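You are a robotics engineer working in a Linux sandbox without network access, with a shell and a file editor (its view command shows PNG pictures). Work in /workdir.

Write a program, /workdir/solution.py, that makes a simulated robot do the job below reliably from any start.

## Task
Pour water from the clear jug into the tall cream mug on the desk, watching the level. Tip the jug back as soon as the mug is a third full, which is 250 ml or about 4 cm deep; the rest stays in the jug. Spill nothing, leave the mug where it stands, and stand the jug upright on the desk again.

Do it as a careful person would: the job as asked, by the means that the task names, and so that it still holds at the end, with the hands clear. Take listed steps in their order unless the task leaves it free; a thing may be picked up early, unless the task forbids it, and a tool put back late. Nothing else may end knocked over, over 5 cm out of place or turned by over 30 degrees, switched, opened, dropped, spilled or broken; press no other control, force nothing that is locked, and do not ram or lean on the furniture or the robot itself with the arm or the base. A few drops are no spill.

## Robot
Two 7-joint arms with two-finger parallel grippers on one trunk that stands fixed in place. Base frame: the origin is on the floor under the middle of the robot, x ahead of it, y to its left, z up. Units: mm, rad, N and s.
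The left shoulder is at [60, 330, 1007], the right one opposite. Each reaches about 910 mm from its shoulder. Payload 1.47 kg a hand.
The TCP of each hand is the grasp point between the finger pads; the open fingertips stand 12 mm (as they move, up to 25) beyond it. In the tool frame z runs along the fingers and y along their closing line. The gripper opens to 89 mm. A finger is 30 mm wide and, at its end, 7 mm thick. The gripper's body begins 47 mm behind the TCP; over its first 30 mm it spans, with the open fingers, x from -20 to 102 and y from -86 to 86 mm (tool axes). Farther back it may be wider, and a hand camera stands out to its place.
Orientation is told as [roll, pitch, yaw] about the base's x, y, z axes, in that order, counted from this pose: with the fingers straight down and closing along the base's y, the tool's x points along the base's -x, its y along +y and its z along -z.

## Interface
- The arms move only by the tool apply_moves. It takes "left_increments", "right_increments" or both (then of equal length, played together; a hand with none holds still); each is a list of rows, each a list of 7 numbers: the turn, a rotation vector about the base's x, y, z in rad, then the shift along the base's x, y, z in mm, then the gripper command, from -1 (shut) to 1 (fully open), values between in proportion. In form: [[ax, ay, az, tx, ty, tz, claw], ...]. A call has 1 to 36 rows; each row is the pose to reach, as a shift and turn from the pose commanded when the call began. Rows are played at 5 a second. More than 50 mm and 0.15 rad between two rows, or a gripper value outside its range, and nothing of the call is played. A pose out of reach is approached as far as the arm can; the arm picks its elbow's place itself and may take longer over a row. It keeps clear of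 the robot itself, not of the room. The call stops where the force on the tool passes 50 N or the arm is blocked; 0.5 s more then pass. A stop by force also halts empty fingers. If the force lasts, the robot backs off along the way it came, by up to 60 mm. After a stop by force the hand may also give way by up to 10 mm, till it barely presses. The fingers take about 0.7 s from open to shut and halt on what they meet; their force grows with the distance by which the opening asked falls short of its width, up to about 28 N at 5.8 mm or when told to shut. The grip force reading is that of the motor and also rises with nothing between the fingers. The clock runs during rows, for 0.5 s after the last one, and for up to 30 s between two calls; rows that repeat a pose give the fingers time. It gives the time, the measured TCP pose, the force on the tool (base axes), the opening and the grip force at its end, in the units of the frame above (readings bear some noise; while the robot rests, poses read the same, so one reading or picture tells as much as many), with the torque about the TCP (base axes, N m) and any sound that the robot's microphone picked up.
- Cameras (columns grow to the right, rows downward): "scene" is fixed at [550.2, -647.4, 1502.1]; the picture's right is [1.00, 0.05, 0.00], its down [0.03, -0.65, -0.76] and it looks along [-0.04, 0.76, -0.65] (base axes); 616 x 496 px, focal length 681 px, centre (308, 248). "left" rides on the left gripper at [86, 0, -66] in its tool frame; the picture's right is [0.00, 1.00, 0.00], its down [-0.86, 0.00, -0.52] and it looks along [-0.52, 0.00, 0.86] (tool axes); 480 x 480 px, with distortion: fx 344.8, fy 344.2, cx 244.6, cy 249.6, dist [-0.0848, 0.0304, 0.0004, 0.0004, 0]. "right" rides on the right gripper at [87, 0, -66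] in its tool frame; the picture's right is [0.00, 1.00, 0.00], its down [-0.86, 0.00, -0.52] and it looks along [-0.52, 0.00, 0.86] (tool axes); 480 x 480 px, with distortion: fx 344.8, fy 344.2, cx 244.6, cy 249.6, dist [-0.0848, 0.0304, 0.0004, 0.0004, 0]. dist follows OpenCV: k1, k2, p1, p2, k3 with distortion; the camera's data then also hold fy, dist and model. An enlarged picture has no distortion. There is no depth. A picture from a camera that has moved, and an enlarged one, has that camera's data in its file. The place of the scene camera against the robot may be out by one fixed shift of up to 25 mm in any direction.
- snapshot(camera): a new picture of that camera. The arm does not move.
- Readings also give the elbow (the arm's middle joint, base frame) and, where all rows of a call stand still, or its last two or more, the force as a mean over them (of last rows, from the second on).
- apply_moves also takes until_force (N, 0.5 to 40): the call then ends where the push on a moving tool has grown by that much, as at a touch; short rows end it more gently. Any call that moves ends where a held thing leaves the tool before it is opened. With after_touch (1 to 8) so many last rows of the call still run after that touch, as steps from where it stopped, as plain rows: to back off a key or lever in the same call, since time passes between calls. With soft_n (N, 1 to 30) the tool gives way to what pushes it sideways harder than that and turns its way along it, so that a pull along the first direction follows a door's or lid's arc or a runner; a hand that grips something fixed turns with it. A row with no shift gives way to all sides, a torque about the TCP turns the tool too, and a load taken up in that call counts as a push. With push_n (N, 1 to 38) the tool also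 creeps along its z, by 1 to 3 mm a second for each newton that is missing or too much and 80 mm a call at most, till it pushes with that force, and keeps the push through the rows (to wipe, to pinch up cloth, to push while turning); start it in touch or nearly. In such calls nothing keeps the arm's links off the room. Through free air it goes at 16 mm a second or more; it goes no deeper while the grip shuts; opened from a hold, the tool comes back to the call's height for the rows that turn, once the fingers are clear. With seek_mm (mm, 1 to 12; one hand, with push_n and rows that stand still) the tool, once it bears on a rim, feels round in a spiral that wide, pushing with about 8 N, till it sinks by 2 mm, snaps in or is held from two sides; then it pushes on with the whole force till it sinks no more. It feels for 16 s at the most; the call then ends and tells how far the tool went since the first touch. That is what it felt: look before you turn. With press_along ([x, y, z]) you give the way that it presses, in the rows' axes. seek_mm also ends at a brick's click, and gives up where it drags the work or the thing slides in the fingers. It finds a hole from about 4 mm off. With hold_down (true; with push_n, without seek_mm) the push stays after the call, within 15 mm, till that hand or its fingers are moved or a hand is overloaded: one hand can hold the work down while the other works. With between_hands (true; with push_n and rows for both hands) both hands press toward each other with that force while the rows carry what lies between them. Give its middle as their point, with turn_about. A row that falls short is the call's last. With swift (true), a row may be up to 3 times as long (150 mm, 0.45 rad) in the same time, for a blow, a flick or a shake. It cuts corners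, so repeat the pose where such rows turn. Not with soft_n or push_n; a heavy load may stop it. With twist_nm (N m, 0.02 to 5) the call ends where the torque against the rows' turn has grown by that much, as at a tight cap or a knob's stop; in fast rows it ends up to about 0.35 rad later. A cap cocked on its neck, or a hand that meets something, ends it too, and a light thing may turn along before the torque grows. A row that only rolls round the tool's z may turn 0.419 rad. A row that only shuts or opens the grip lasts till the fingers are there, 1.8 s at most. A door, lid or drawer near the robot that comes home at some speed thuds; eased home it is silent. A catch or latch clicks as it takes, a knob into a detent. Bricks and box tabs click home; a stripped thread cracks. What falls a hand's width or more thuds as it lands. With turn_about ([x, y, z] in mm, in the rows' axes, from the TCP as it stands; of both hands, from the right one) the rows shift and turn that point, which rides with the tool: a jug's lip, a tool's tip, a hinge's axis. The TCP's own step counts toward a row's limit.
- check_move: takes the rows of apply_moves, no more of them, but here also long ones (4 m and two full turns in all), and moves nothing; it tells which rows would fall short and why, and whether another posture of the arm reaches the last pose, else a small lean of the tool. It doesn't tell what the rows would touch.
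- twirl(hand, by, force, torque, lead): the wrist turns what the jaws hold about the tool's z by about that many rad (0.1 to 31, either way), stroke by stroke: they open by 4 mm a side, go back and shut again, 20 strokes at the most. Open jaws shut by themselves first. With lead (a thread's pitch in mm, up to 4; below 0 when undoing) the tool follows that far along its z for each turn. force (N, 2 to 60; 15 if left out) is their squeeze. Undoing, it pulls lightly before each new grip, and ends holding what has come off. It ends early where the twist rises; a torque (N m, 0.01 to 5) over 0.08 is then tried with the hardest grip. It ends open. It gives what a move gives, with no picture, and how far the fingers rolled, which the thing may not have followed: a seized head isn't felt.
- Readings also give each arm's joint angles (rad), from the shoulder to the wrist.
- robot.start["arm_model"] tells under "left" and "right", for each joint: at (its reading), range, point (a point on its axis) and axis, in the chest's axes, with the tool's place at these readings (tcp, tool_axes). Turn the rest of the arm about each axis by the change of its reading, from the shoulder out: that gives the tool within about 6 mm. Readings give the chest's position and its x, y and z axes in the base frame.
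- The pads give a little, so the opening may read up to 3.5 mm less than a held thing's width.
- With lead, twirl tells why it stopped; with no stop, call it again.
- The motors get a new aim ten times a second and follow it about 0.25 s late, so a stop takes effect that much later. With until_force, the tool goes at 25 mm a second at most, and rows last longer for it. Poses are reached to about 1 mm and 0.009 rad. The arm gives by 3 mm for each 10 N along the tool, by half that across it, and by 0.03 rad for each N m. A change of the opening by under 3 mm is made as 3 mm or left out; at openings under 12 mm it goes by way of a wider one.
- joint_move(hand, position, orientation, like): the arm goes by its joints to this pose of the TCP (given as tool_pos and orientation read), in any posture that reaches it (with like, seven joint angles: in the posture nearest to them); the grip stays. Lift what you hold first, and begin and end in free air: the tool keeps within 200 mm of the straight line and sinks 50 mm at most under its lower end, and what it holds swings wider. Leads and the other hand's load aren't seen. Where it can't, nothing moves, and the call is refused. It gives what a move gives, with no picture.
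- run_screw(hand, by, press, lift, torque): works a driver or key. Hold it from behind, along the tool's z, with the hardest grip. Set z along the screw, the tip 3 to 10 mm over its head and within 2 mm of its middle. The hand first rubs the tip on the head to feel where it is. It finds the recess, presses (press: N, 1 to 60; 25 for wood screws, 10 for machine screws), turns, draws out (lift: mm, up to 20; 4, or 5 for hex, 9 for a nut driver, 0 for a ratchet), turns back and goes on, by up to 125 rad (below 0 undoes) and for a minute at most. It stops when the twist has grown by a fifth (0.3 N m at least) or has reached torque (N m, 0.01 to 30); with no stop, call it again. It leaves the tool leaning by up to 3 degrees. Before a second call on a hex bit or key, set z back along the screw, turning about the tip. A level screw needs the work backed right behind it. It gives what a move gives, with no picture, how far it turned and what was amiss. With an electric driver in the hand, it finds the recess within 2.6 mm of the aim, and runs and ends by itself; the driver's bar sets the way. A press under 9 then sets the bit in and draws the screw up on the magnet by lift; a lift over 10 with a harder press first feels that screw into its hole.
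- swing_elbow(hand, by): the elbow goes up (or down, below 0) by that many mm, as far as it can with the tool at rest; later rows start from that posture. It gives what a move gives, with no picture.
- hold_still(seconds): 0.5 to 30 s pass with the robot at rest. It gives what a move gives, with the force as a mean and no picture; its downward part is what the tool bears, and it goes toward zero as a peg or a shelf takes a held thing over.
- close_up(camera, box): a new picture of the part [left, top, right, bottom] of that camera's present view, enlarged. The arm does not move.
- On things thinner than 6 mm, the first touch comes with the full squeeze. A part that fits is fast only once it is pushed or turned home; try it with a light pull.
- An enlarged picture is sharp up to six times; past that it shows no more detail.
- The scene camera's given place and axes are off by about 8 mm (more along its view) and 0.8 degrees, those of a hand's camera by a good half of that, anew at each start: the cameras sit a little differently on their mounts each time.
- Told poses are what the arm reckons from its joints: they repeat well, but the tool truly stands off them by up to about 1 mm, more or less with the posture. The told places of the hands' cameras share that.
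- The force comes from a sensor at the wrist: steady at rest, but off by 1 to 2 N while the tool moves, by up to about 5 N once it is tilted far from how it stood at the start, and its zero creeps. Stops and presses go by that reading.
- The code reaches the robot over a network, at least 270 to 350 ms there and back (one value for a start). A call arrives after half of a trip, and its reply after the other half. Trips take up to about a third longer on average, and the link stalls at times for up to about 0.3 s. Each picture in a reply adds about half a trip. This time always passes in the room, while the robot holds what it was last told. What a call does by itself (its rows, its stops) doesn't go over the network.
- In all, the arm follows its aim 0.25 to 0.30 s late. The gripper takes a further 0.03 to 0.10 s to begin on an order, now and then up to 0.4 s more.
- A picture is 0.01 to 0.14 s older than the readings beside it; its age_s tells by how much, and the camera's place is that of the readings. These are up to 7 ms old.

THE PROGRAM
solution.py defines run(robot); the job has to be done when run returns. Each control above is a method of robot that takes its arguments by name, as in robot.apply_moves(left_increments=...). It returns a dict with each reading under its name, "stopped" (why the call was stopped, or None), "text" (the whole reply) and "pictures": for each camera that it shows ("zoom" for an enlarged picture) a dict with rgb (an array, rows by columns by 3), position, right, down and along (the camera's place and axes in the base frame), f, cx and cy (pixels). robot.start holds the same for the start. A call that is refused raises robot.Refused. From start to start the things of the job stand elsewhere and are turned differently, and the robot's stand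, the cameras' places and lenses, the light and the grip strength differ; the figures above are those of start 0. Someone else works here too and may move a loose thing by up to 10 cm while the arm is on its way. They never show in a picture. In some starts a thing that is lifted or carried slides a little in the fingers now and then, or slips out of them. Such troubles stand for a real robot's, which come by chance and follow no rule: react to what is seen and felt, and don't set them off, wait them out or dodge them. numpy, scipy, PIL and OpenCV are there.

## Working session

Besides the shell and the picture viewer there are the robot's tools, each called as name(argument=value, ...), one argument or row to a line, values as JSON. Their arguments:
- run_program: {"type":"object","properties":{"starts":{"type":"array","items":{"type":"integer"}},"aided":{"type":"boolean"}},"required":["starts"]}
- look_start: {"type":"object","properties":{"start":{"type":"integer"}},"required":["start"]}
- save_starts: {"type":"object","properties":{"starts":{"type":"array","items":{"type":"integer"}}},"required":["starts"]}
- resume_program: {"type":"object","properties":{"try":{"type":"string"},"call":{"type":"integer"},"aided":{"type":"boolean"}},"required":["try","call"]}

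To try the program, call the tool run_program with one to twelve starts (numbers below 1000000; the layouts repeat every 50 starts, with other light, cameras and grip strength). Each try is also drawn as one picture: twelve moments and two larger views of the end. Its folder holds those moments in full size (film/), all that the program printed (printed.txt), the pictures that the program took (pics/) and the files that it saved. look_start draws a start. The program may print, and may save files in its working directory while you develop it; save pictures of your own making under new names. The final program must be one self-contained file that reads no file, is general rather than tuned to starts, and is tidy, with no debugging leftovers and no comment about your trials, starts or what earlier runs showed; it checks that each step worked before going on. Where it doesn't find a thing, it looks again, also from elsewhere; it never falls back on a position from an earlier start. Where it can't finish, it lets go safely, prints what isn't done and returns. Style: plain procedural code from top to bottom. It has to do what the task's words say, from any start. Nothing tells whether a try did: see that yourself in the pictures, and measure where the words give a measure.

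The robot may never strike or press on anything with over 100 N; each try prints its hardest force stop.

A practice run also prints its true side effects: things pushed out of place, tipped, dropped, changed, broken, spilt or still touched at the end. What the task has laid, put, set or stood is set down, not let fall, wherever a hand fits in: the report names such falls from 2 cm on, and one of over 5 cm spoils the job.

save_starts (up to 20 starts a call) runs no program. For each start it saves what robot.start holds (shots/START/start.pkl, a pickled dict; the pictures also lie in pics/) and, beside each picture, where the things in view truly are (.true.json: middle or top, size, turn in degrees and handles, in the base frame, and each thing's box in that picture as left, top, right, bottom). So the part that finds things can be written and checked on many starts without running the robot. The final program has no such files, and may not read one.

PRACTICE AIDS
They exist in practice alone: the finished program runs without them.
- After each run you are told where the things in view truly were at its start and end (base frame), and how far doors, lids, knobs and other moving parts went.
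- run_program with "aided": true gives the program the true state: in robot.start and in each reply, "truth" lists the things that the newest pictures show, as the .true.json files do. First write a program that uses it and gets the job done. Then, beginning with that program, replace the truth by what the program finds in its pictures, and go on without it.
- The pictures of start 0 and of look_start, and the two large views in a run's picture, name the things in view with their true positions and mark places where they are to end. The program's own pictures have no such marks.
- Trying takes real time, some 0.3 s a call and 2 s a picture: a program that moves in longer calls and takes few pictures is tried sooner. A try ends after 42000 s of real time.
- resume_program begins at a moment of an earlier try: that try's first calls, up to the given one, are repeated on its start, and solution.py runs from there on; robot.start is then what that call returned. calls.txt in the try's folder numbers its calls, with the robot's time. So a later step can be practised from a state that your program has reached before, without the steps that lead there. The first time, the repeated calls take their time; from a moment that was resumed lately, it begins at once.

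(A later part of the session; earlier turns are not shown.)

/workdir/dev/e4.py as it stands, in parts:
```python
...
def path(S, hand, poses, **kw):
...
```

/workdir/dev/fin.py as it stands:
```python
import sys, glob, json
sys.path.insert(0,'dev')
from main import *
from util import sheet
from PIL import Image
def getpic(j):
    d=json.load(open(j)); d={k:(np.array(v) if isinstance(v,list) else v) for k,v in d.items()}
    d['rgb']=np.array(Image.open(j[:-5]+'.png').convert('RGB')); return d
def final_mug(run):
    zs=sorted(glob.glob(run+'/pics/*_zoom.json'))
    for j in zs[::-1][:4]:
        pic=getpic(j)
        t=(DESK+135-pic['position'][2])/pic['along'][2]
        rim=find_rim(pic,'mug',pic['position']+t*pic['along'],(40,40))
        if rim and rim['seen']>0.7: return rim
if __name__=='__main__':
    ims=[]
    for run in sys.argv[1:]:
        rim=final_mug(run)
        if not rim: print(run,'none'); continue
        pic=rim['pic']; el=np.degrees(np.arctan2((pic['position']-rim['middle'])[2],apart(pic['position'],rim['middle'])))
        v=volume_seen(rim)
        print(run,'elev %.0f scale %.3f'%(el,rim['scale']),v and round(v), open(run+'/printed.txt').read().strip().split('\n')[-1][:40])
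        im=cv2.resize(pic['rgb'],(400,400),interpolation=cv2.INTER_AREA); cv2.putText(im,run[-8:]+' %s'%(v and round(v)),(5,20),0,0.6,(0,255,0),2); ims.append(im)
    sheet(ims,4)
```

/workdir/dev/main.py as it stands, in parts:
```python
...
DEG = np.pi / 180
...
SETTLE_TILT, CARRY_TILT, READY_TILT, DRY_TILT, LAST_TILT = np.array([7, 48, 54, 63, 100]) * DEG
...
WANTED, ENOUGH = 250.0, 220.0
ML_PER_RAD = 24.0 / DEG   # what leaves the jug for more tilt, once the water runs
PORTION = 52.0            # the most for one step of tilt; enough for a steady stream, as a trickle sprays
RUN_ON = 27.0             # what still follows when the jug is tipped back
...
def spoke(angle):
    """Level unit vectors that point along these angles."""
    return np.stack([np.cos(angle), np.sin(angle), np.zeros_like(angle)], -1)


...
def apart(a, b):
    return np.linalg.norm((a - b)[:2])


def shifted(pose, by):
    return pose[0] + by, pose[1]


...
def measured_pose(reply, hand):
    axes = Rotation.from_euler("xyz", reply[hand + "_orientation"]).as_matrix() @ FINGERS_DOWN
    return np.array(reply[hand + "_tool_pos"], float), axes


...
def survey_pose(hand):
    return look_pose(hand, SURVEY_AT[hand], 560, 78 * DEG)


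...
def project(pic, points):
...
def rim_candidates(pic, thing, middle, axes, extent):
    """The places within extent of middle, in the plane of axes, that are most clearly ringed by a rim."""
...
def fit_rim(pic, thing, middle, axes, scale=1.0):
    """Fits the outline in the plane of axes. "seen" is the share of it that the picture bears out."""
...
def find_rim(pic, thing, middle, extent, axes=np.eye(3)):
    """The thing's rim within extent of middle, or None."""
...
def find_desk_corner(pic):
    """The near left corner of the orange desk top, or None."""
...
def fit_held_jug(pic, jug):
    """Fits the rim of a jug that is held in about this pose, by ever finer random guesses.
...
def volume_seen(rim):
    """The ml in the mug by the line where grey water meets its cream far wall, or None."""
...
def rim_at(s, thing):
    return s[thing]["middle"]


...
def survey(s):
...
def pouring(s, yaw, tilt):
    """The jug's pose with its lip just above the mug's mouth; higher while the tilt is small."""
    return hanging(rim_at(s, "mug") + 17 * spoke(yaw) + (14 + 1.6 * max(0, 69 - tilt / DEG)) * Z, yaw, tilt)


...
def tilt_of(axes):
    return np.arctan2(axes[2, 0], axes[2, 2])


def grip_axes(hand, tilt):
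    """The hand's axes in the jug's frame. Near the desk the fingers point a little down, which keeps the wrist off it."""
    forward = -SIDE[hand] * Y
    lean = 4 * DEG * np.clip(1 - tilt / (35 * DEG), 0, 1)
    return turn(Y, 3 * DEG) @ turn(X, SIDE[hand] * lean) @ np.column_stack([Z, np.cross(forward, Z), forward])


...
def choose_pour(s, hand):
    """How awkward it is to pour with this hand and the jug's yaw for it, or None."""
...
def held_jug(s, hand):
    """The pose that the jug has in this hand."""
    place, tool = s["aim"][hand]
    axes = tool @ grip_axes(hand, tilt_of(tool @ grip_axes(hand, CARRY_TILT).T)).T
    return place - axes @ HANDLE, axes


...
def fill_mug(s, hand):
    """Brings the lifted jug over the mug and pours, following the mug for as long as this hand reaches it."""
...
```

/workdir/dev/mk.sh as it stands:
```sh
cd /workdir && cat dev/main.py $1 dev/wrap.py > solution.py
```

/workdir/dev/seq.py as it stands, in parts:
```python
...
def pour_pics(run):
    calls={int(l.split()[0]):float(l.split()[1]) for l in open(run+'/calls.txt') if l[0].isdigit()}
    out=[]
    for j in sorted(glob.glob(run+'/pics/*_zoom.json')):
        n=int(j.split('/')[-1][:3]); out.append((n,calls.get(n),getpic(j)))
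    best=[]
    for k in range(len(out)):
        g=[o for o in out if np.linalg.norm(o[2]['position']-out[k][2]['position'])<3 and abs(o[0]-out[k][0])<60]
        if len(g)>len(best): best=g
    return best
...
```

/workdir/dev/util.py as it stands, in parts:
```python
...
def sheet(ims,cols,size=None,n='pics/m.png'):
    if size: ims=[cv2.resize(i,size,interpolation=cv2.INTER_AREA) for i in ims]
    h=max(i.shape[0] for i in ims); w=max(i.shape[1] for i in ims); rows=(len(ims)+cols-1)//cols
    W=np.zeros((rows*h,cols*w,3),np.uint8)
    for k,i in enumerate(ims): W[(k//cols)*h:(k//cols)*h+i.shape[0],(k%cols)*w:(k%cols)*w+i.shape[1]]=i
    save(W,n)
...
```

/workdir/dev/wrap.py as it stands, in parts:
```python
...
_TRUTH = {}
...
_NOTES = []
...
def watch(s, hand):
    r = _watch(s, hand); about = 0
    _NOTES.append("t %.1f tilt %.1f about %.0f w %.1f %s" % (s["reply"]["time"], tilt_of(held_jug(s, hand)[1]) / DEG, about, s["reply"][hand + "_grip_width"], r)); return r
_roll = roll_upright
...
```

View /workdir/pics/m.png

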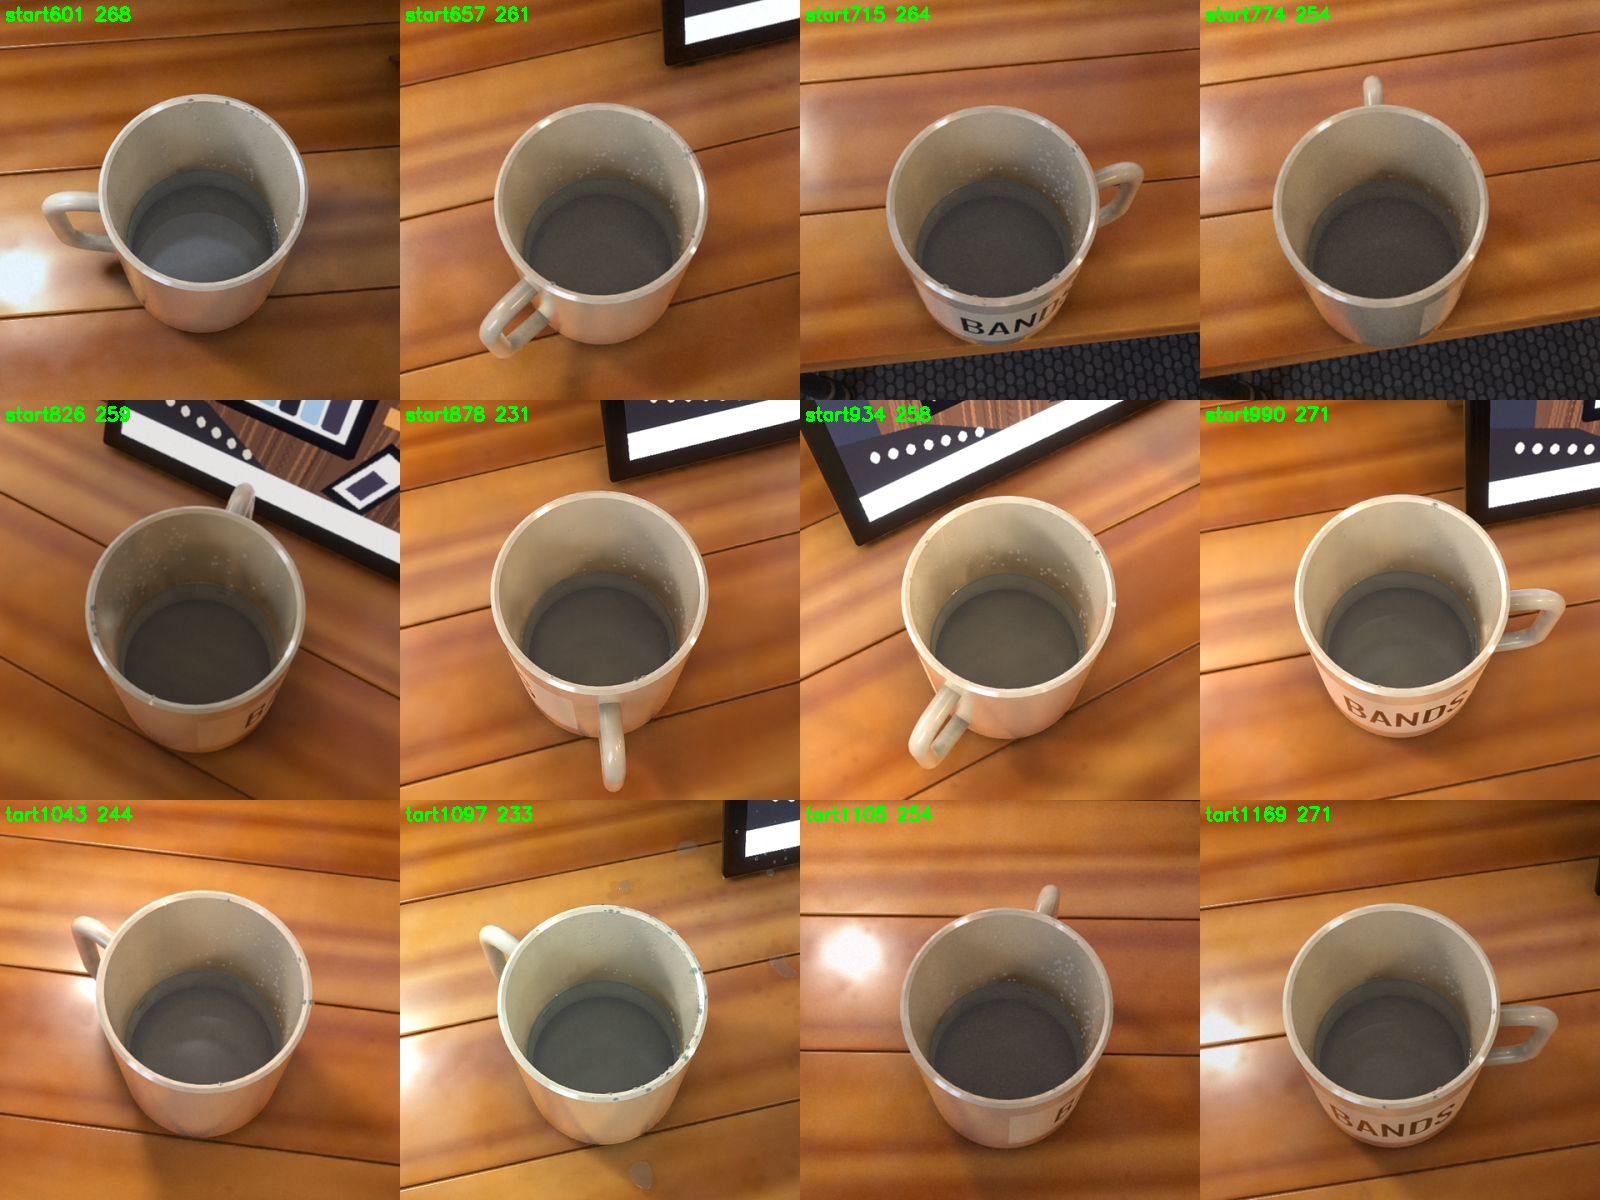

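View /workdir/runs/048_start1097/film.png

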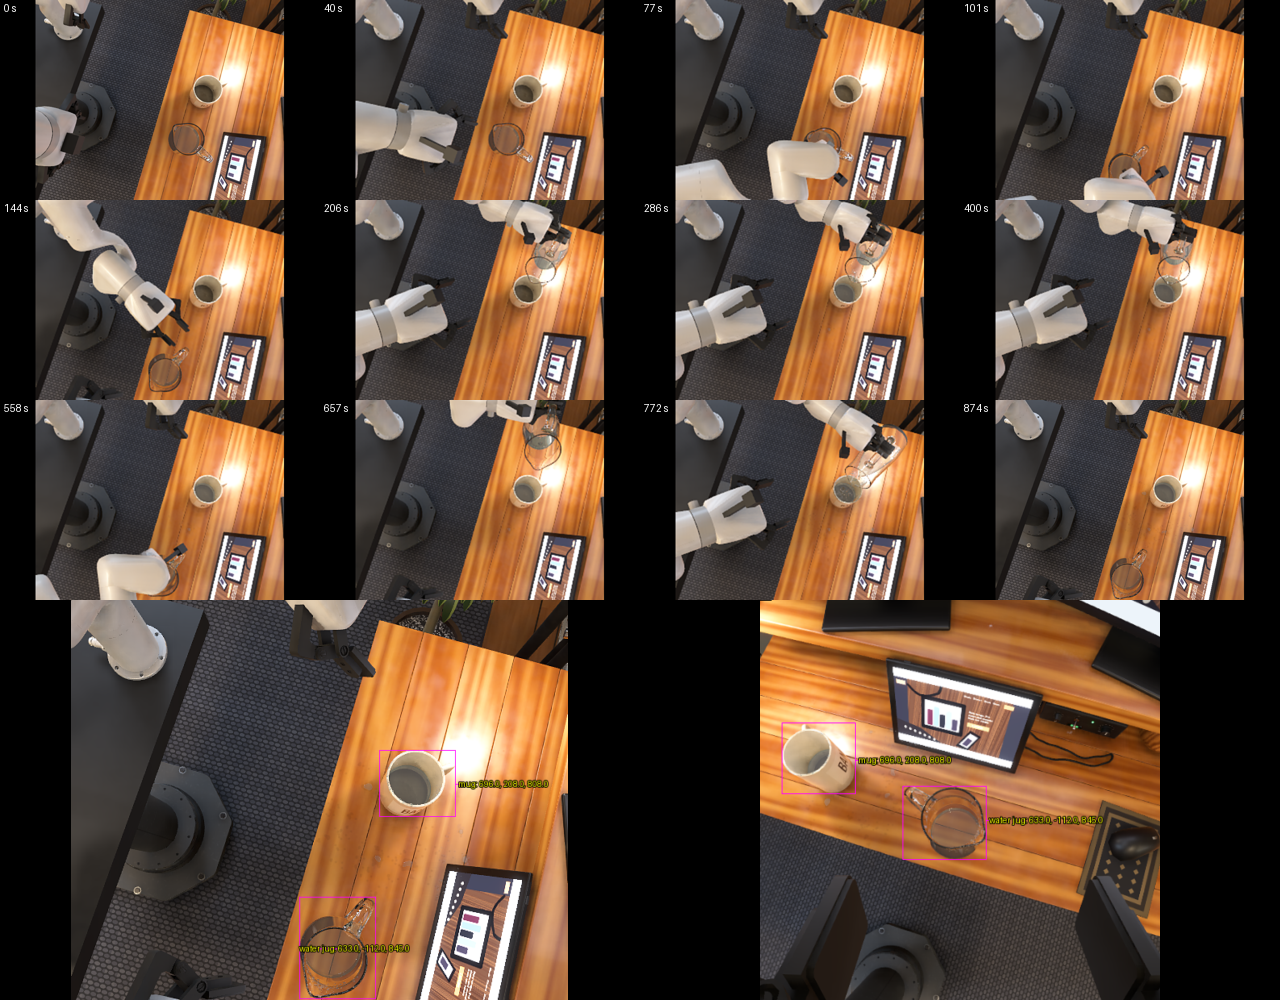

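```bash
cd /workdir && cat > /tmp/d.py <<'EOF'
import sys; sys.path.insert(0,'dev')
from seq import *
run='runs/048_start1097'
mid=np.r_[np.array([696,208])-20*spoke(np.array(39*DEG))[:2],875]
ims=[]
for j in sorted(glob.glob(run+'/pics/*_zoom.json')):
    pic=getpic(j); n=int(j.split('/')[-1][:3])
    if n<140: continue
    rim=find_rim(pic,'mug',mid,(20,20))
    if not rim: print(n,'-'); continue
    v=volume_seen(rim)
    print(n,'seen %.2f scale %.3f'%(rim['seen'],rim['scale']),v and round(v))
    c=project(pic,mid).astype(int); im=np.pad(pic['rgb'],((250,250),(250,250),(0,0)))[c[1]+250-200:c[1]+250+120,c[0]+250-160:c[0]+250+160].copy()
    cv2.putText(im,'%d %s'%(n,v and round(v)),(3,15),0,0.5,(0,255,0),1); ims.append(im)
sheet(ims[:25],5)
EOF
python /tmp/d.py | tr '\n' ';'
```

```text
140 -;145 -;160 seen 0.82 scale 0.995 None;162 seen 0.84 scale 0.994 None;168 seen 0.81 scale 0.994 None;170 seen 0.80 scale 0.995 None;172 seen 0.78 scale 0.994 None;174 seen 0.76 scale 0.995 None;177 seen 0.81 scale 0.995 None;179 seen 0.80 scale 0.995 None;181 seen 0.75 scale 0.991 58;184 seen 0.77 scale 0.993 110;186 seen 0.77 scale 0.991 160;191 seen 0.92 scale 0.994 181;200 seen 0.81 scale 0.994 179;203 seen 0.88 scale 0.995 181;208 seen 0.79 scale 0.994 181;211 seen 0.82 scale 0.993 183;213 seen 0.84 scale 0.995 181;215 seen 0.81 scale 0.995 183;217 seen 0.82 scale 0.994 183;219 seen 0.81 scale 0.994 181;221 seen 0.84 scale 0.995 181;224 seen 0.82 scale 0.995 184;226 seen 0.84 scale 0.994 183;231 seen 0.91 scale 0.995 181;240 seen 0.90 scale 0.999 181;242 seen 0.60 scale 1.026 178;248 seen 0.77 scale 0.997 181;250 seen 0.79 scale 0.994 181;252 seen 0.81 scale 0.989 186;254 seen 0.81 scale 0.992 183;257 seen 0.71 scale 0.996 181;259 seen 0.59 scale 1.029 176;261 seen 0.74 scale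 0.994 184;263 seen 0.56 scale 1.029 174;265 seen 0.79 scale 0.994 183;271 seen 0.64 scale 1.026 179;279 seen 0.88 scale 0.994 183;281 seen 0.85 scale 0.991 183;287 seen 0.82 scale 0.992 183;289 seen 0.81 scale 0.986 186;291 seen 0.86 scale 0.991 183;293 seen 0.82 scale 0.996 179;296 seen 0.64 scale 1.014 174;298 seen 0.82 scale 0.991 183;300 seen 0.56 scale 1.031 173;305 seen 0.71 scale 1.003 181;359 seen 1.00 scale 0.986 168;364 -;430 seen 1.00 scale 0.989 170;435 -;457 -;461 -;474 seen 0.95 scale 0.995 183;476 seen 0.83 scale 0.993 181;481 seen 0.83 scale 0.995 179;483 seen 0.83 scale 0.993 179;485 seen 0.83 scale 0.994 179;487 seen 0.87 scale 0.995 179;489 seen 0.83 scale 0.994 181;491 seen 0.83 scale 0.995 181;494 seen 0.79 scale 0.993 184;496 seen 0.81 scale 0.995 208;498 seen 0.84 scale 0.994 196;500 seen 0.81 scale 0.994 203;505 seen 0.83 scale 0.989 219;513 seen 0.95 scale 0.994 218;515 seen 0.94 scale 0.994 214;521 seen 0.81 scale 0.995 213;523 seen 0.80 scale 0.994 214;525 seen 0.79 scale 0.996 213;527 seen 0.79 scale 0.993 213;529 seen 0.80 scale 0.994 216;531 seen 0.79 scale 0.994 213;533 seen 0.80 scale 0.994 216;535 seen 0.78 scale 0.987 219;537 seen 0.76 scale 0.994 213;539 seen 0.76 scale 0.995 219;541 seen 0.78 scale 0.994 226;544 seen 0.77 scale 0.995 244;549 seen 0.84 scale 0.993 248;594 seen 0.99 scale 0.987 233;599 -;
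```

View /workdir/pics/m.png

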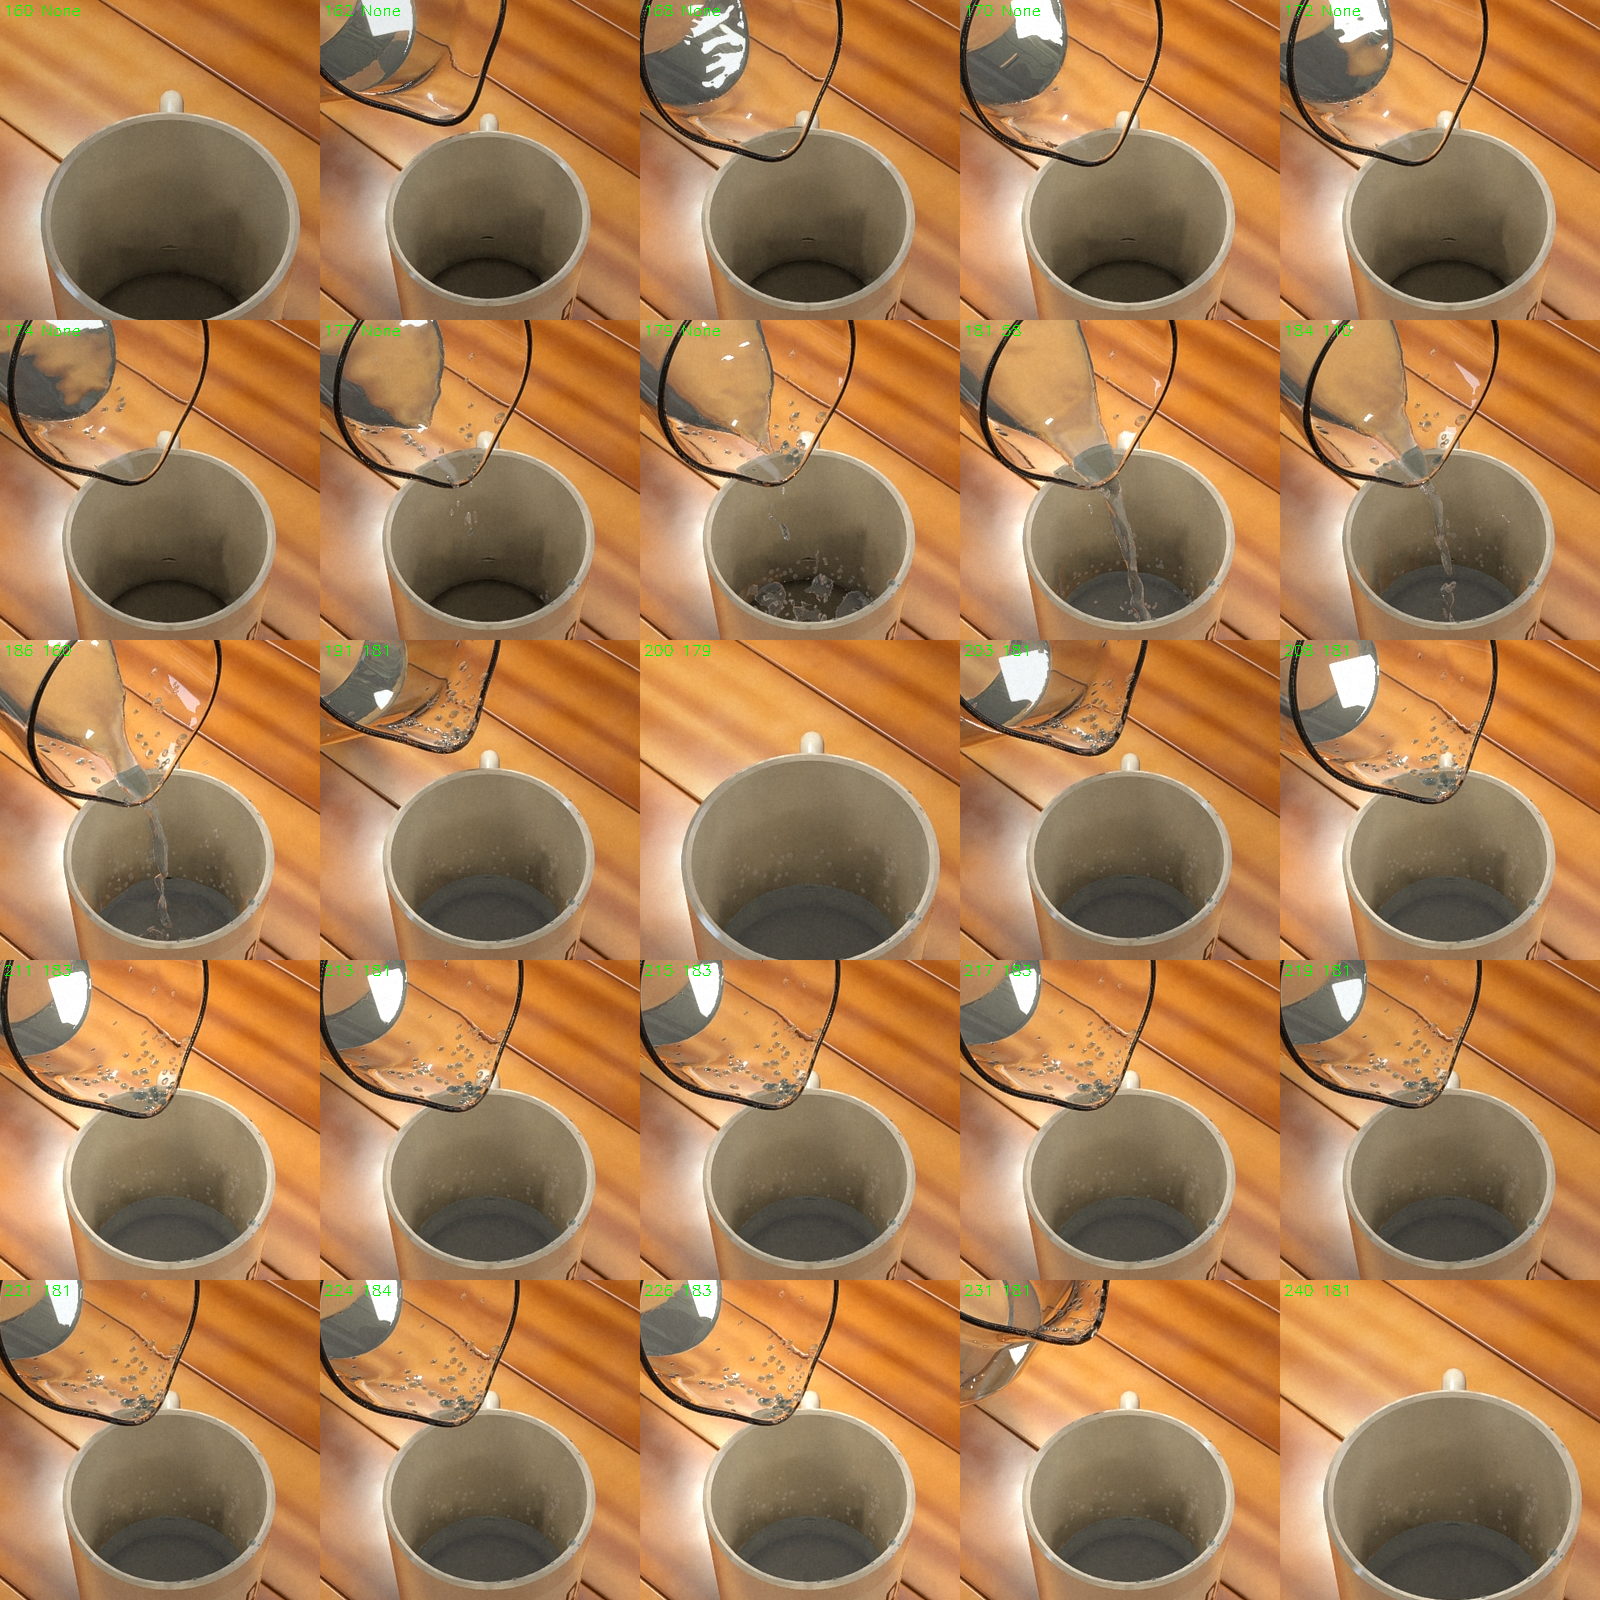

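```bash
cd /workdir && cat > dev/two.py <<'EOF'


_P = [0]
_pour0, _watch1 = pour, watch
def watch(s, hand):
    r = _watch1(s, hand)
    t = _TRUTH.get("water jug"); p, ax = s["aim"][hand]
    _NOTES.append("   true tilt %s h %s force %s" % (t and t["tilt"], t and ((t["handles"][0] - p) @ ax).round(), s["reply"][hand + "_ft_force"]))
    return r
def pour(s, *a):
    _pour0(s, *a); _P[0] += 1
    _NOTES.append("END volume %.0f" % s["volume"])
    if _P[0] == 2: raise RuntimeError("enough")
EOF
sh dev/mk.sh dev/two.py
```

```text
(no output)
```

run_program(
  starts=[1097],
  aided=true,
)

```text
start 1097: the program ran to its end; ended at 406 s after 272 calls; force stops 0; side effects: none; picture: runs/049_start1097/film.png
truly, at the start (base frame, mm): water jug middle [677.0, -6.0, 845.0], turned -25.0 degrees; mug middle [696.0, 208.0, 808.0], turned 39.0 degrees
truly, at the end (base frame, mm): water jug middle [612.0, -98.0, 845.0], turned 67.0 degrees; mug middle [696.0, 208.0, 808.0], turned 39.0 degrees
truly, parts that move: tablet power button slides from 0 (shut) to 1 (open) mm: -0 at the start, -0 to -0 on the way, -0 at the end; little desk lamp power button slides from 0 (shut) to 3 (open) mm: -0 at the start, -0 to -0 on the way, -0 at the end; audio interface monitor knob turns from 0 (shut) to 270 (open) degrees: 135 at the start, 135 to 135 on the way, 135 at the end; audio interface gain knob turns from 0 (shut) to 270 (open) degrees: 0 at the start, 0 to 0 on the way, 0 at the end; far screen power button slides from 0 (shut) to 2 (open) mm: -0 at the start, -0 to -0 on the way, -0 at the end; audio interface phantom switch turns from 0 (shut) to 50 (open) degrees: -0 at the start, -0 to -0 on the way, -0 at the end
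45 survey   jug err [ 1.1 -1.4] 0.1
91 shift_jug   by right to [ 610. -109.] 61
182 shift_jug   by right to [ 610. -109.] 61
226 take_handle True  left
308 pour   END volume 249
386 put_back   jug err [17.6  7.2] -5.2 w 16.4 h [ -5.  -0. -22.]
406 look_again  
Done: the mug holds about 242 ml and the jug stands on the desk.
```

```bash
cd /workdir && cp dev/main.py solution.py; cat $(ls -d runs/*_start1097 | tail -1)/notes.txt
```

```text
   true tilt 49 h [-5. -0. -7.] force [0.2, 1.7, -11.8]
t 256.8 tilt 54.0 about 0 w 15.6 (True, array([-5.5, -5.2, 15.4]), None)
   true tilt 61 h [-5.  0. -7.] force [0.3, 1.5, -12.6]
t 268.4 tilt 65.7 about 0 w 15.6 (True, array([-4.9, -7.4, 12.9]), None)
   true tilt 64 h [-5. -1. -7.] force [0.2, 1.1, -12.2]
t 271.2 tilt 68.4 about 0 w 15.6 (True, array([-6.4, -8.5, 13.2]), None)
   true tilt 66 h [-5. -0. -6.] force [0.3, 1.0, -12.1]
t 274.1 tilt 71.1 about 0 w 15.6 (True, array([-6.2, -9.8, 12.6]), None)
   true tilt 69 h [-5. -0. -6.] force [0.5, 0.9, -12.3]
t 277.1 tilt 73.8 about 0 w 15.6 (True, array([ -5.4, -10.2,  11.9]), None)
   true tilt 71 h [-5. -1. -7.] force [0.3, 1.2, -12.3]
t 280.7 tilt 76.5 about 0 w 15.6 (True, array([ -6.5, -10.5,  12.7]), None)
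   true tilt 74 h [-6. -1. -7.] force [-0.6, 1.4, -12.6]
t 283.6 tilt 79.2 about 0 w 15.6 (True, array([ -5.7, -10.7,  11.2]), np.float64(23.266635192486007))
seen 23 weighed -62
   true tilt 76 h [-6. -1. -6.] force [0.4, 1.5, -11.8]
t 286.4 tilt 81.0 about 0 w 15.6 (True, array([ -6.2, -11.5,  11.7]), np.float64(48.19517289872101))
seen 48 weighed 19
   true tilt 78 h [-6. -1. -7.] force [0.3, 1.0, -11.2]
t 290.0 tilt 82.8 about 0 w 15.6 (True, array([ -6.6, -11.1,  10.2]), np.float64(119.65698098992803))
seen 120 weighed 81
   true tilt 79 h [-5. -1. -7.] force [0.0, 1.3, -10.9]
t 292.9 tilt 84.5 about 0 w 15.6 (True, array([ -6.7, -12. ,  11.3]), np.float64(162.86644634740205))
seen 163 weighed 111
   true tilt 81 h [-6. -2. -7.] force [0.1, 1.4, -10.8]
t 295.8 tilt 86.1 about 0 w 15.6 (True, array([ -6.6, -12.6,  11.7]), np.float64(219.37113181486805))
seen 219 weighed 121
   true tilt 82 h [-5. -1. -7.] force [0.1, 1.3, -10.0]
t 298.7 tilt 87.4 about 0 w 15.6 (True, array([ -7.4, -13.4,  11.3]), np.float64(229.34254689736207))
seen 229 weighed 203
   true tilt 50 h [-5. -1. -7.] force [0.0, 1.1, -9.9]
t 307.8 tilt 54.0 about 0 w 15.6 (True, array([-6.9, -6.6, 17.5]), np.float64(252.60918208984808))
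seen 253 weighed 221
END volume 249
w 16.4 h [ -5.  -0. -22.]
seen 241 weighed 249
```

```bash
cd /workdir && cmp dev/main.py solution.py && cat > /tmp/e.py <<'EOF'
import sys; sys.path.insert(0,'dev')
from seq import *
import main
np.set_printoptions(precision=1,suppress=True)
run='runs/048_start1097'
P={int(j.split('/')[-1][:3]):j for j in glob.glob(run+'/pics/*_zoom.json')}
mid=np.r_[np.array([696,208])-20*spoke(np.array(39*DEG))[:2],875]
main.in_reach=lambda *a:True
corner=find_desk_corner(getpic(sorted(glob.glob(run+'/pics/*_left.json'))[1])); print(corner)
def replay(first,last,before):
    ns=[n for n in sorted(P) if first<=n<=last]
    s={'lifted':True,'tried':[],'corner':corner,'mug':find_rim(getpic(P[ns[0]]),'mug',mid,(20,20))}
    yaw=choose_pour(s,'left')[1]
    slide=fit_held_jug(getpic(P[ns[1]]),shifted(pouring(s,yaw,READY_TILT),20*Z)); print(ns[1],'first slide',slide)
    tilt=DRY_TILT+before/ML_PER_RAD; offsets=[]
    for n in ns[2:]:
        missing=None
        if offsets:
            missing=WANTED-RUN_ON-ML_PER_RAD*tilt-np.mean(offsets[-4:]); tilt+=missing/np.ceil(missing/PORTION)/ML_PER_RAD
        else: tilt+=np.clip((WANTED-before)/3,20,65)/ML_PER_RAD
        pic=getpic(P[n]); jug=shifted(pouring(s,yaw,tilt),-np.r_[slide[:2],min(slide[2],0)])
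        rim=find_rim(pic,'mug',rim_at(s,'mug'),(15,15)); seen=volume_seen(rim); ss=fit_held_jug(pic,jug)
        if ss is not None: slide=slide+np.clip((ss-slide)/2,-6,6)
        if offsets or (seen and seen>before+15): offsets.append(seen-ML_PER_RAD*tilt)
        print(n,'tilt %.1f'%(tilt/DEG),'missing',missing and round(missing),'seen',seen and round(seen),'mug off %.1f'%apart(rim['middle'],rim_at(s,'mug')),'slide seen',ss,'slide %.1f'%np.linalg.norm(slide))
replay(160,186,0); replay(200,226,175)
EOF
python /tmp/e.py; sed -n '128,200p' runs/048_start1097/calls.txt | tr '\n' ';'
```

```text
[530. 544. 740.]
162 first slide [-6.  -2.7 11.3]
168 tilt 65.7 missing None seen None mug off 0.0 slide seen [-5.  -4.2 10.9] slide 12.8
170 tilt 68.4 missing None seen None mug off 0.2 slide seen [-5.7 -3.7 10.6] slide 12.7
172 tilt 71.1 missing None seen None mug off 0.2 slide seen [-3.  -3.9 10.2] slide 11.9
174 tilt 73.8 missing None seen None mug off 0.1 slide seen [-3.1 -3.6 10.9] slide 11.9
177 tilt 76.5 missing None seen None mug off 0.1 slide seen [-3.  -4.3 10.2] slide 11.7
179 tilt 79.2 missing None seen None mug off 0.3 slide seen [-2.  -4.2 10.5] slide 11.6
181 tilt 82.0 missing None seen 53 mug off 2.2 slide seen [-3.2 -4.7 10.3] slide 11.7
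184 tilt 83.7 missing 170 seen 110 mug off 0.1 slide seen [-2.3 -3.9  9.3] slide 11.0
128 182.8 s apply_moves;129 183.1 s check_move;130 191.8 s apply_moves;131 192.1 s check_move;132 194.7 s apply_moves;133 195.0 s close_up;134 197.3 s apply_moves;135 197.6 s close_up;136 201.0 s apply_moves;137 203.8 s hold_still;138 206.4 s apply_moves;139 208.5 s apply_moves;140 208.8 s close_up;141 211.3 s apply_moves;142 211.7 s close_up;143 214.2 s apply_moves;144 214.5 s close_up;145 217.1 s apply_moves;146 217.4 s close_up;147 219.9 s apply_moves;148 220.3 s close_up;149 222.8 s apply_moves;150 223.1 s close_up;151 225.7 s apply_moves;152 226.0 s close_up;153 229.2 s apply_moves;154 229.6 s close_up;155 232.1 s apply_moves;156 232.5 s close_up;157 234.7 s apply_moves;158 236.5 s apply_moves;159 238.4 s hold_still;160 241.2 s hold_still;161 241.5 s close_up;162 245.8 s apply_moves;163 248.0 s joint_move;164 249.1 s apply_moves;165 249.4 s check_move;166 250.5 s apply_moves;167 250.8 s check_move;168 253.4 s apply_moves;169 253.8 s close_up;170 256.0 s apply_moves;171 256.4 s close_up;172 259.7 s apply_moves;173 262.5 s hold_still;174 266.5 s apply_moves;175 268.6 s apply_moves;176 268.9 s close_up;177 271.6 s apply_moves;178 271.9 s close_up;179 274.4 s apply_moves;180 274.7 s close_up;181 277.2 s apply_moves;182 277.6 s close_up;183 280.1 s apply_moves;184 280.4 s close_up;185 282.9 s apply_moves;186 283.2 s close_up;187 285.7 s apply_moves;188 286.0 s close_up;189 288.5 s apply_moves;190 288.8 s close_up;191 291.3 s apply_moves;192 291.6 s close_up;193 294.0 s apply_moves;194 296.0 s apply_moves;195 297.8 s hold_still;196 300.6 s hold_still;197 300.9 s close_up;198 305.2 s apply_moves;199 307.3 s joint_move;200 308.3 s apply_moves;Traceback (most recent call last):
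  File "/tmp/e.py", line 26, in <module>
    replay(160,186,0); replay(200,226,175)
    ~~~~~~^^^^^^^^^^^
  File "/tmp/e.py", line 22, in replay
    rim=find_rim(pic,'mug',rim_at(s,'mug'),(15,15)); seen=volume_seen(rim); ss=fit_held_jug(pic,jug)
                                                          ~~~~~~~~~~~^^^^^
  File "/workdir/dev/main.py", line 432, in volume_seen
    pic = dict(rim["pic"], position=rim["pic"]["position"] + rim["middle"] - rim["by_size"])
               ~~~^^^^^^^
TypeError: 'NoneType' object is not subscriptable
```

```bash
cd /workdir && cat > /tmp/f.py <<'EOF'
import sys; sys.path.insert(0,'dev')
from seq import *
np.set_printoptions(precision=1,suppress=True)
run='runs/048_start1097'
P={int(j.split('/')[-1][:3]):j for j in glob.glob(run+'/pics/*_zoom.json')}
mid=np.r_[np.array([696,208])-20*spoke(np.array(39*DEG))[:2],875]
for first,last in ((160,191),(200,231),(240,271),(279,305),(474,505)):
    ns=[n for n in sorted(P) if first<=n<=last]
    r0=find_rim(getpic(P[ns[0]]),'mug',mid,(30,30)); m=r0['middle']; print('---',m,r0['scale'],r0['seen'])
    for n in ns[1:]:
        pic=getpic(P[n]); a=find_rim(pic,'mug',m,(15,15)); b=fit_rim(pic,'mug',m,np.eye(3))
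        c=rim_candidates(pic,'mug',m,np.eye(3),(15,15))
        print(n,'search',a and '%.2f off %.1f sc %.3f'%(a['seen'],apart(a['middle'],m),a['scale']),'| direct %.2f off %.1f sc %.3f'%(b['seen'],apart(b['middle'],m),b['scale']),'| cand',[(x-m)[:2] for x in c[:2]])
EOF
python /tmp/f.py
```

```text
--- [677.2 187.8 875. ] 0.9943623177684423 0.8424006
162 search 0.83 off 0.1 sc 0.994 | direct 0.83 off 0.1 sc 0.994 | cand [array([0., 0.]), array([13.5, 10.5])]
168 search 0.81 off 0.1 sc 0.994 | direct 0.81 off 0.1 sc 0.994 | cand [array([0., 3.]), array([-13.5,  -6. ])]
170 search 0.79 off 0.3 sc 0.995 | direct 0.79 off 0.3 sc 0.995 | cand [array([-1.5,  1.5]), array([-15.,  -6.])]
172 search 0.78 off 0.2 sc 0.994 | direct 0.80 off 0.2 sc 0.994 | cand [array([-1.5,  1.5]), array([-15. ,  -7.5])]
174 search 0.75 off 0.2 sc 0.994 | direct 0.75 off 0.2 sc 0.994 | cand [array([-1.5,  1.5]), array([-15. ,  -7.5])]
177 search 0.81 off 0.1 sc 0.994 | direct 0.81 off 0.1 sc 0.994 | cand [array([1.5, 3. ]), array([-13.5,  -6. ])]
179 search 0.79 off 0.2 sc 0.995 | direct 0.81 off 0.2 sc 0.995 | cand [array([-1.5,  1.5]), array([12. ,  4.5])]
181 search None | direct 0.75 off 0.1 sc 0.992 | cand [array([0., 3.]), array([-15. ,  -7.5])]
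184 search 0.79 off 0.1 sc 0.993 | direct 0.77 off 0.1 sc 0.994 | cand [array([0., 3.]), array([-13.5,  -6. ])]
186 search None | direct 0.77 off 0.2 sc 0.991 | cand [array([0., 3.]), array([-13.5,  -6. ])]
191 search 0.92 off 0.1 sc 0.994 | direct 0.92 off 0.1 sc 0.994 | cand [array([0., 0.]), array([ 0. , 13.5])]
--- [677.3 187.6 875. ] 0.9935190799065461 0.8401752
203 search 0.88 off 0.3 sc 0.995 | direct 0.88 off 0.3 sc 0.995 | cand [array([0., 0.]), array([ 0. , 13.5])]
208 search 0.79 off 0.2 sc 0.995 | direct 0.79 off 0.2 sc 0.995 | cand [array([1.5, 3. ]), array([-15. ,  -7.5])]
211 search 0.82 off 0.2 sc 0.994 | direct 0.82 off 0.2 sc 0.995 | cand [array([1.5, 3. ]), array([-12.,  -3.])]
213 search 0.84 off 0.3 sc 0.995 | direct 0.84 off 0.3 sc 0.995 | cand [array([-1.5,  0. ]), array([-4.5, 13.5])]
215 search 0.81 off 0.2 sc 0.995 | direct 0.81 off 0.2 sc 0.995 | cand [array([1.5, 3. ]), array([-12. ,  -4.5])]
217 search 0.82 off 0.1 sc 0.993 | direct 0.82 off 0.1 sc 0.994 | cand [array([ 1.5, -1.5]), array([ 0., 12.])]
219 search 0.81 off 0.2 sc 0.994 | direct 0.81 off 0.2 sc 0.994 | cand [array([0., 0.]), array([-4.5, 13.5])]
221 search 0.84 off 0.2 sc 0.995 | direct 0.83 off 0.2 sc 0.995 | cand [array([-1.5,  1.5]), array([-15. ,  -7.5])]
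224 search 0.82 off 0.2 sc 0.995 | direct 0.82 off 0.2 sc 0.995 | cand [array([0. , 1.5]), array([-13.5,  -6. ])]
226 search 0.83 off 0.2 sc 0.994 | direct 0.83 off 0.2 sc 0.995 | cand [array([-1.5,  0. ]), array([ 0. , 13.5])]
231 search 0.91 off 0.3 sc 0.995 | direct 0.92 off 0.3 sc 0.995 | cand [array([1.5, 1.5]), array([-15. ,  -7.5])]
--- [678.9 188.2 875. ] 0.998827772680258 0.90298295
242 search 0.83 off 1.4 sc 0.992 | direct 0.83 off 1.4 sc 0.993 | cand [array([-1.5,  3. ]), array([-15.,  -6.])]
248 search 0.77 off 1.3 sc 0.997 | direct 0.79 off 1.4 sc 0.997 | cand [array([-3. ,  1.5]), array([10.5,  4.5])]
250 search 0.79 off 1.4 sc 0.994 | direct 0.79 off 1.5 sc 0.993 | cand [array([-1.5,  1.5]), array([-15. ,  -7.5])]
252 search 0.80 off 1.6 sc 0.990 | direct 0.82 off 1.6 sc 0.990 | cand [array([-3. ,  1.5]), array([ -1.5, -12. ])]
254 search 0.81 off 1.5 sc 0.992 | direct 0.80 off 1.5 sc 0.993 | cand [array([-3. ,  1.5]), array([13.5, -4.5])]
257 search 0.56 off 2.6 sc 1.025 | direct 0.72 off 1.3 sc 0.995 | cand [array([-3. ,  1.5]), array([ -1.5, -13.5])]
259 search 0.59 off 2.6 sc 1.028 | direct 0.73 off 1.4 sc 0.993 | cand [array([-1.5,  3. ]), array([  1.5, -10.5])]
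261 search 0.75 off 1.4 sc 0.994 | direct 0.75 off 1.4 sc 0.994 | cand [array([-3.,  0.]), array([-6. , 13.5])]
263 search 0.76 off 1.5 sc 0.994 | direct 0.75 off 1.5 sc 0.994 | cand [array([-3. ,  1.5]), array([10.5,  6. ])]
265 search 0.79 off 1.4 sc 0.994 | direct 0.80 off 1.4 sc 0.994 | cand [array([-1.5,  1.5]), array([12. ,  1.5])]
271 search 0.87 off 1.3 sc 0.993 | direct 0.82 off 1.3 sc 0.992 | cand [array([-1.5,  3. ]), array([-15. ,  -7.5])]
--- [677.  187.5 875. ] 0.9943511985267919 0.88417834
281 search 0.85 off 0.3 sc 0.991 | direct 0.85 off 0.3 sc 0.991 | cand [array([0., 3.]), array([-15. ,  -7.5])]
287 search 0.82 off 0.2 sc 0.992 | direct 0.81 off 0.2 sc 0.993 | cand [array([-1.5,  1.5]), array([-15. ,  -7.5])]
289 search 0.83 off 0.4 sc 0.986 | direct 0.82 off 0.4 sc 0.986 | cand [array([-1.5,  0. ]), array([-15. ,  -7.5])]
291 search 0.88 off 0.2 sc 0.989 | direct 0.86 off 0.1 sc 0.991 | cand [array([-1.5,  1.5]), array([-15. ,  -7.5])]
293 search 0.82 off 0.3 sc 0.996 | direct 0.82 off 0.3 sc 0.996 | cand [array([-1.5,  3. ]), array([-15. ,  -7.5])]
296 search 0.64 off 1.7 sc 1.014 | direct 0.81 off 0.2 sc 0.991 | cand [array([-1.5,  3. ]), array([-15. ,  -7.5])]
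298 search 0.78 off 0.2 sc 0.991 | direct 0.79 off 0.2 sc 0.991 | cand [array([0., 3.]), array([-13.5,  -6. ])]
300 search 0.55 off 2.6 sc 1.030 | direct 0.82 off 0.3 sc 0.991 | cand [array([-1.5,  3. ]), array([13.5,  1.5])]
305 search 0.63 off 2.2 sc 1.023 | direct 0.82 off 0.2 sc 0.993 | cand [array([-1.5,  3. ]), array([-15. ,  -7.5])]
--- [677.1 187.6 875. ] 0.9956884136006636 0.95109797
476 search 0.83 off 0.2 sc 0.993 | direct 0.83 off 0.2 sc 0.993 | cand [array([0., 3.]), array([13.5,  6. ])]
481 search 0.83 off 0.2 sc 0.995 | direct 0.83 off 0.2 sc 0.995 | cand [array([0., 3.]), array([-15. ,  -7.5])]
483 search 0.83 off 0.1 sc 0.993 | direct 0.83 off 0.1 sc 0.993 | cand [array([0., 3.]), array([-15. ,  -7.5])]
485 search 0.83 off 0.1 sc 0.994 | direct 0.83 off 0.1 sc 0.994 | cand [array([0., 3.]), array([-15. ,  -7.5])]
487 search 0.87 off 0.1 sc 0.995 | direct 0.87 off 0.2 sc 0.995 | cand [array([0., 3.]), array([-15. ,  -7.5])]
489 search 0.83 off 0.1 sc 0.994 | direct 0.83 off 0.1 sc 0.994 | cand [array([0., 3.]), array([-15. ,  -7.5])]
491 search 0.83 off 0.2 sc 0.995 | direct 0.83 off 0.2 sc 0.995 | cand [array([-1.5,  3. ]), array([-15. ,  -7.5])]
494 search 0.81 off 0.1 sc 0.994 | direct 0.81 off 0.1 sc 0.993 | cand [array([0., 3.]), array([-15. ,  -7.5])]
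496 search 0.81 off 0.3 sc 0.995 | direct 0.81 off 0.3 sc 0.995 | cand [array([-1.5,  3. ]), array([-15. ,  -7.5])]
498 search 0.84 off 0.1 sc 0.994 | direct 0.84 off 0.1 sc 0.994 | cand [array([-1.5,  3. ]), array([13.5, -3. ])]
500 search 0.81 off 0.2 sc 0.994 | direct 0.81 off 0.1 sc 0.994 | cand [array([0., 3.]), array([-15.,  -9.])]
505 search 0.57 off 2.2 sc 1.026 | direct 0.83 off 0.4 sc 0.989 | cand [array([0., 3.]), array([-15. ,  -7.5])]
```

```bash
cd /workdir && cat > /tmp/g.py <<'EOF'
import sys,importlib; sys.path.insert(0,'dev')
from fin import getpic
import glob,numpy as np
M=importlib.import_module(sys.argv[1])
np.set_printoptions(precision=1,suppress=True)
run='runs/048_start1097'
J=[(int(j.split('/')[-1][:3]),j) for j in sorted(glob.glob(run+'/pics/*.json')) if not j.endswith('true.json')]
class R:
    Refused=KeyError
    start={'pictures':{c:getpic(run+'/pics/000_%s.json'%c) for c in M.HANDS}}
    i=3
    def rep(s,**k): return {'stopped':None,'text':'every row is in reach','left_grip_width':15.6,'left_ft_force':np.zeros(3),'left_mean force':[0,0,0]}
    apply_moves=joint_move=check_move=hold_still=rep
    def snapshot(s,camera,**k):
        s.n,j=J[s.i]; s.i+=1; p=getpic(j); return {'pictures':{camera:p,'zoom':p}}
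    close_up=snapshot
r=R()
s={"robot":r,"volume":0.0,"holder":None,"lifted":True,"tried":[],"aim":{h:M.survey_pose(h) for h in M.HANDS},"grip":{h:89 for h in M.HANDS},"empty":{h:np.zeros(3) for h in M.HANDS},"camera_error":{c:np.zeros(3) for c in M.HANDS},"width":15.6}
M.survey(s); print(s['camera_error'],s['corner'])
w=M.watch
def watch(s,h):
    o=w(s,h); print('  ',r.n,'tilt %.1f'%(M.tilt_of(M.held_jug(s,h)[1])/M.DEG),o[0],o[1],o[2] and round(o[2]))
    if r.n>=LAST: raise StopIteration
    return o
M.watch=watch; M.blend=lambda a,b: b if a is None else a
for first,LAST,vol in ((160,186,0),(200,226,178),(240,265,178),(279,300,178),(474,500,175)):
    r.i=[n for n,_ in J].index(first); s['volume']=vol; print('pour from',first)
    if first==279: pass
    try: M.fill_mug(s,'left')
    except StopIteration: pass
    except M.Trouble as t: print(t)
EOF
python /tmp/g.py main_v12
```

```text
{'left': array([-4.3, -2.8, -3.4]), 'right': array([-3.4, -6. , -2.1])} [530. 544. 740.]
pour from 160
   162 tilt 54.0 True [-8.  -4.  15.7] None
   168 tilt 65.7 True [-8.6 -7.3 15.6] None
   170 tilt 68.4 True [-9.  -7.  14.3] None
   172 tilt 71.1 True [-9.1 -8.8 15.5] None
   174 tilt 73.8 True [-9.3 -8.7 14.7] None
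   177 tilt 76.5 True [-8.9 -9.2 12.1] None
   179 tilt 79.2 True [-10.1 -10.7  15.4] None
   181 tilt 82.0 True [-11.4 -12.   14.3] 58
   184 tilt 83.7 True [-11.  -11.2  11.7] 108
   186 tilt 85.3 True [-11.4 -11.6  12.8] 160
pour from 200
   203 tilt 54.0 True [-5.6 -2.7 18.1] 181
   208 tilt 71.4 True [ -6.2 -17.7  29.9] 181
   211 tilt 72.4 True [ -6.7 -18.4  29.6] 183
   213 tilt 73.4 True [ -5.4 -18.6  29. ] 181
   215 tilt 74.4 True [ -6.4 -19.2  29.7] 183
   217 tilt 75.4 True [ -7.7 -18.5  28.7] 183
   219 tilt 76.4 True [ -9.  -22.   32.8] 183
   221 tilt 77.4 True [ -7.6 -21.9  31.8] 181
   224 tilt 78.4 True [ -8.4 -23.3  32.4] 184
   226 tilt 79.4 True [ -8.3 -22.4  30.7] 183
pour from 240
   242 tilt 54.0 True [35.3 20.6 -9. ] 181
the jug has slid too far in the fingers
pour from 279
   281 tilt 54.0 True [ 55.1  29.5 -25.5] 183
the jug has slid too far in the fingers
pour from 474
   476 tilt 54.0 True [-29.   26.4 -18.1] 181
the jug has slid too far in the fingers
```

```bash
cd /workdir && cat dev/main.py > solution.py && cat >> solution.py <<'EOF'


def run(robot):
    np.set_printoptions(precision=1, suppress=True)
    r = robot.snapshot(camera="right")
    p, ax = measured_pose(robot.hold_still(seconds=0.5), "left")
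    print("hand", p, "commanded tilt", tilt_of(ax @ grip_axes("left", CARRY_TILT).T) / DEG, "width", robot.start.get("left_grip_width"))
    for t in r["truth"]:
        if t["name"] == "water jug":
            print(t, (t["handles"][0] - p) @ ax)
EOF
```

```text
(no output)
```

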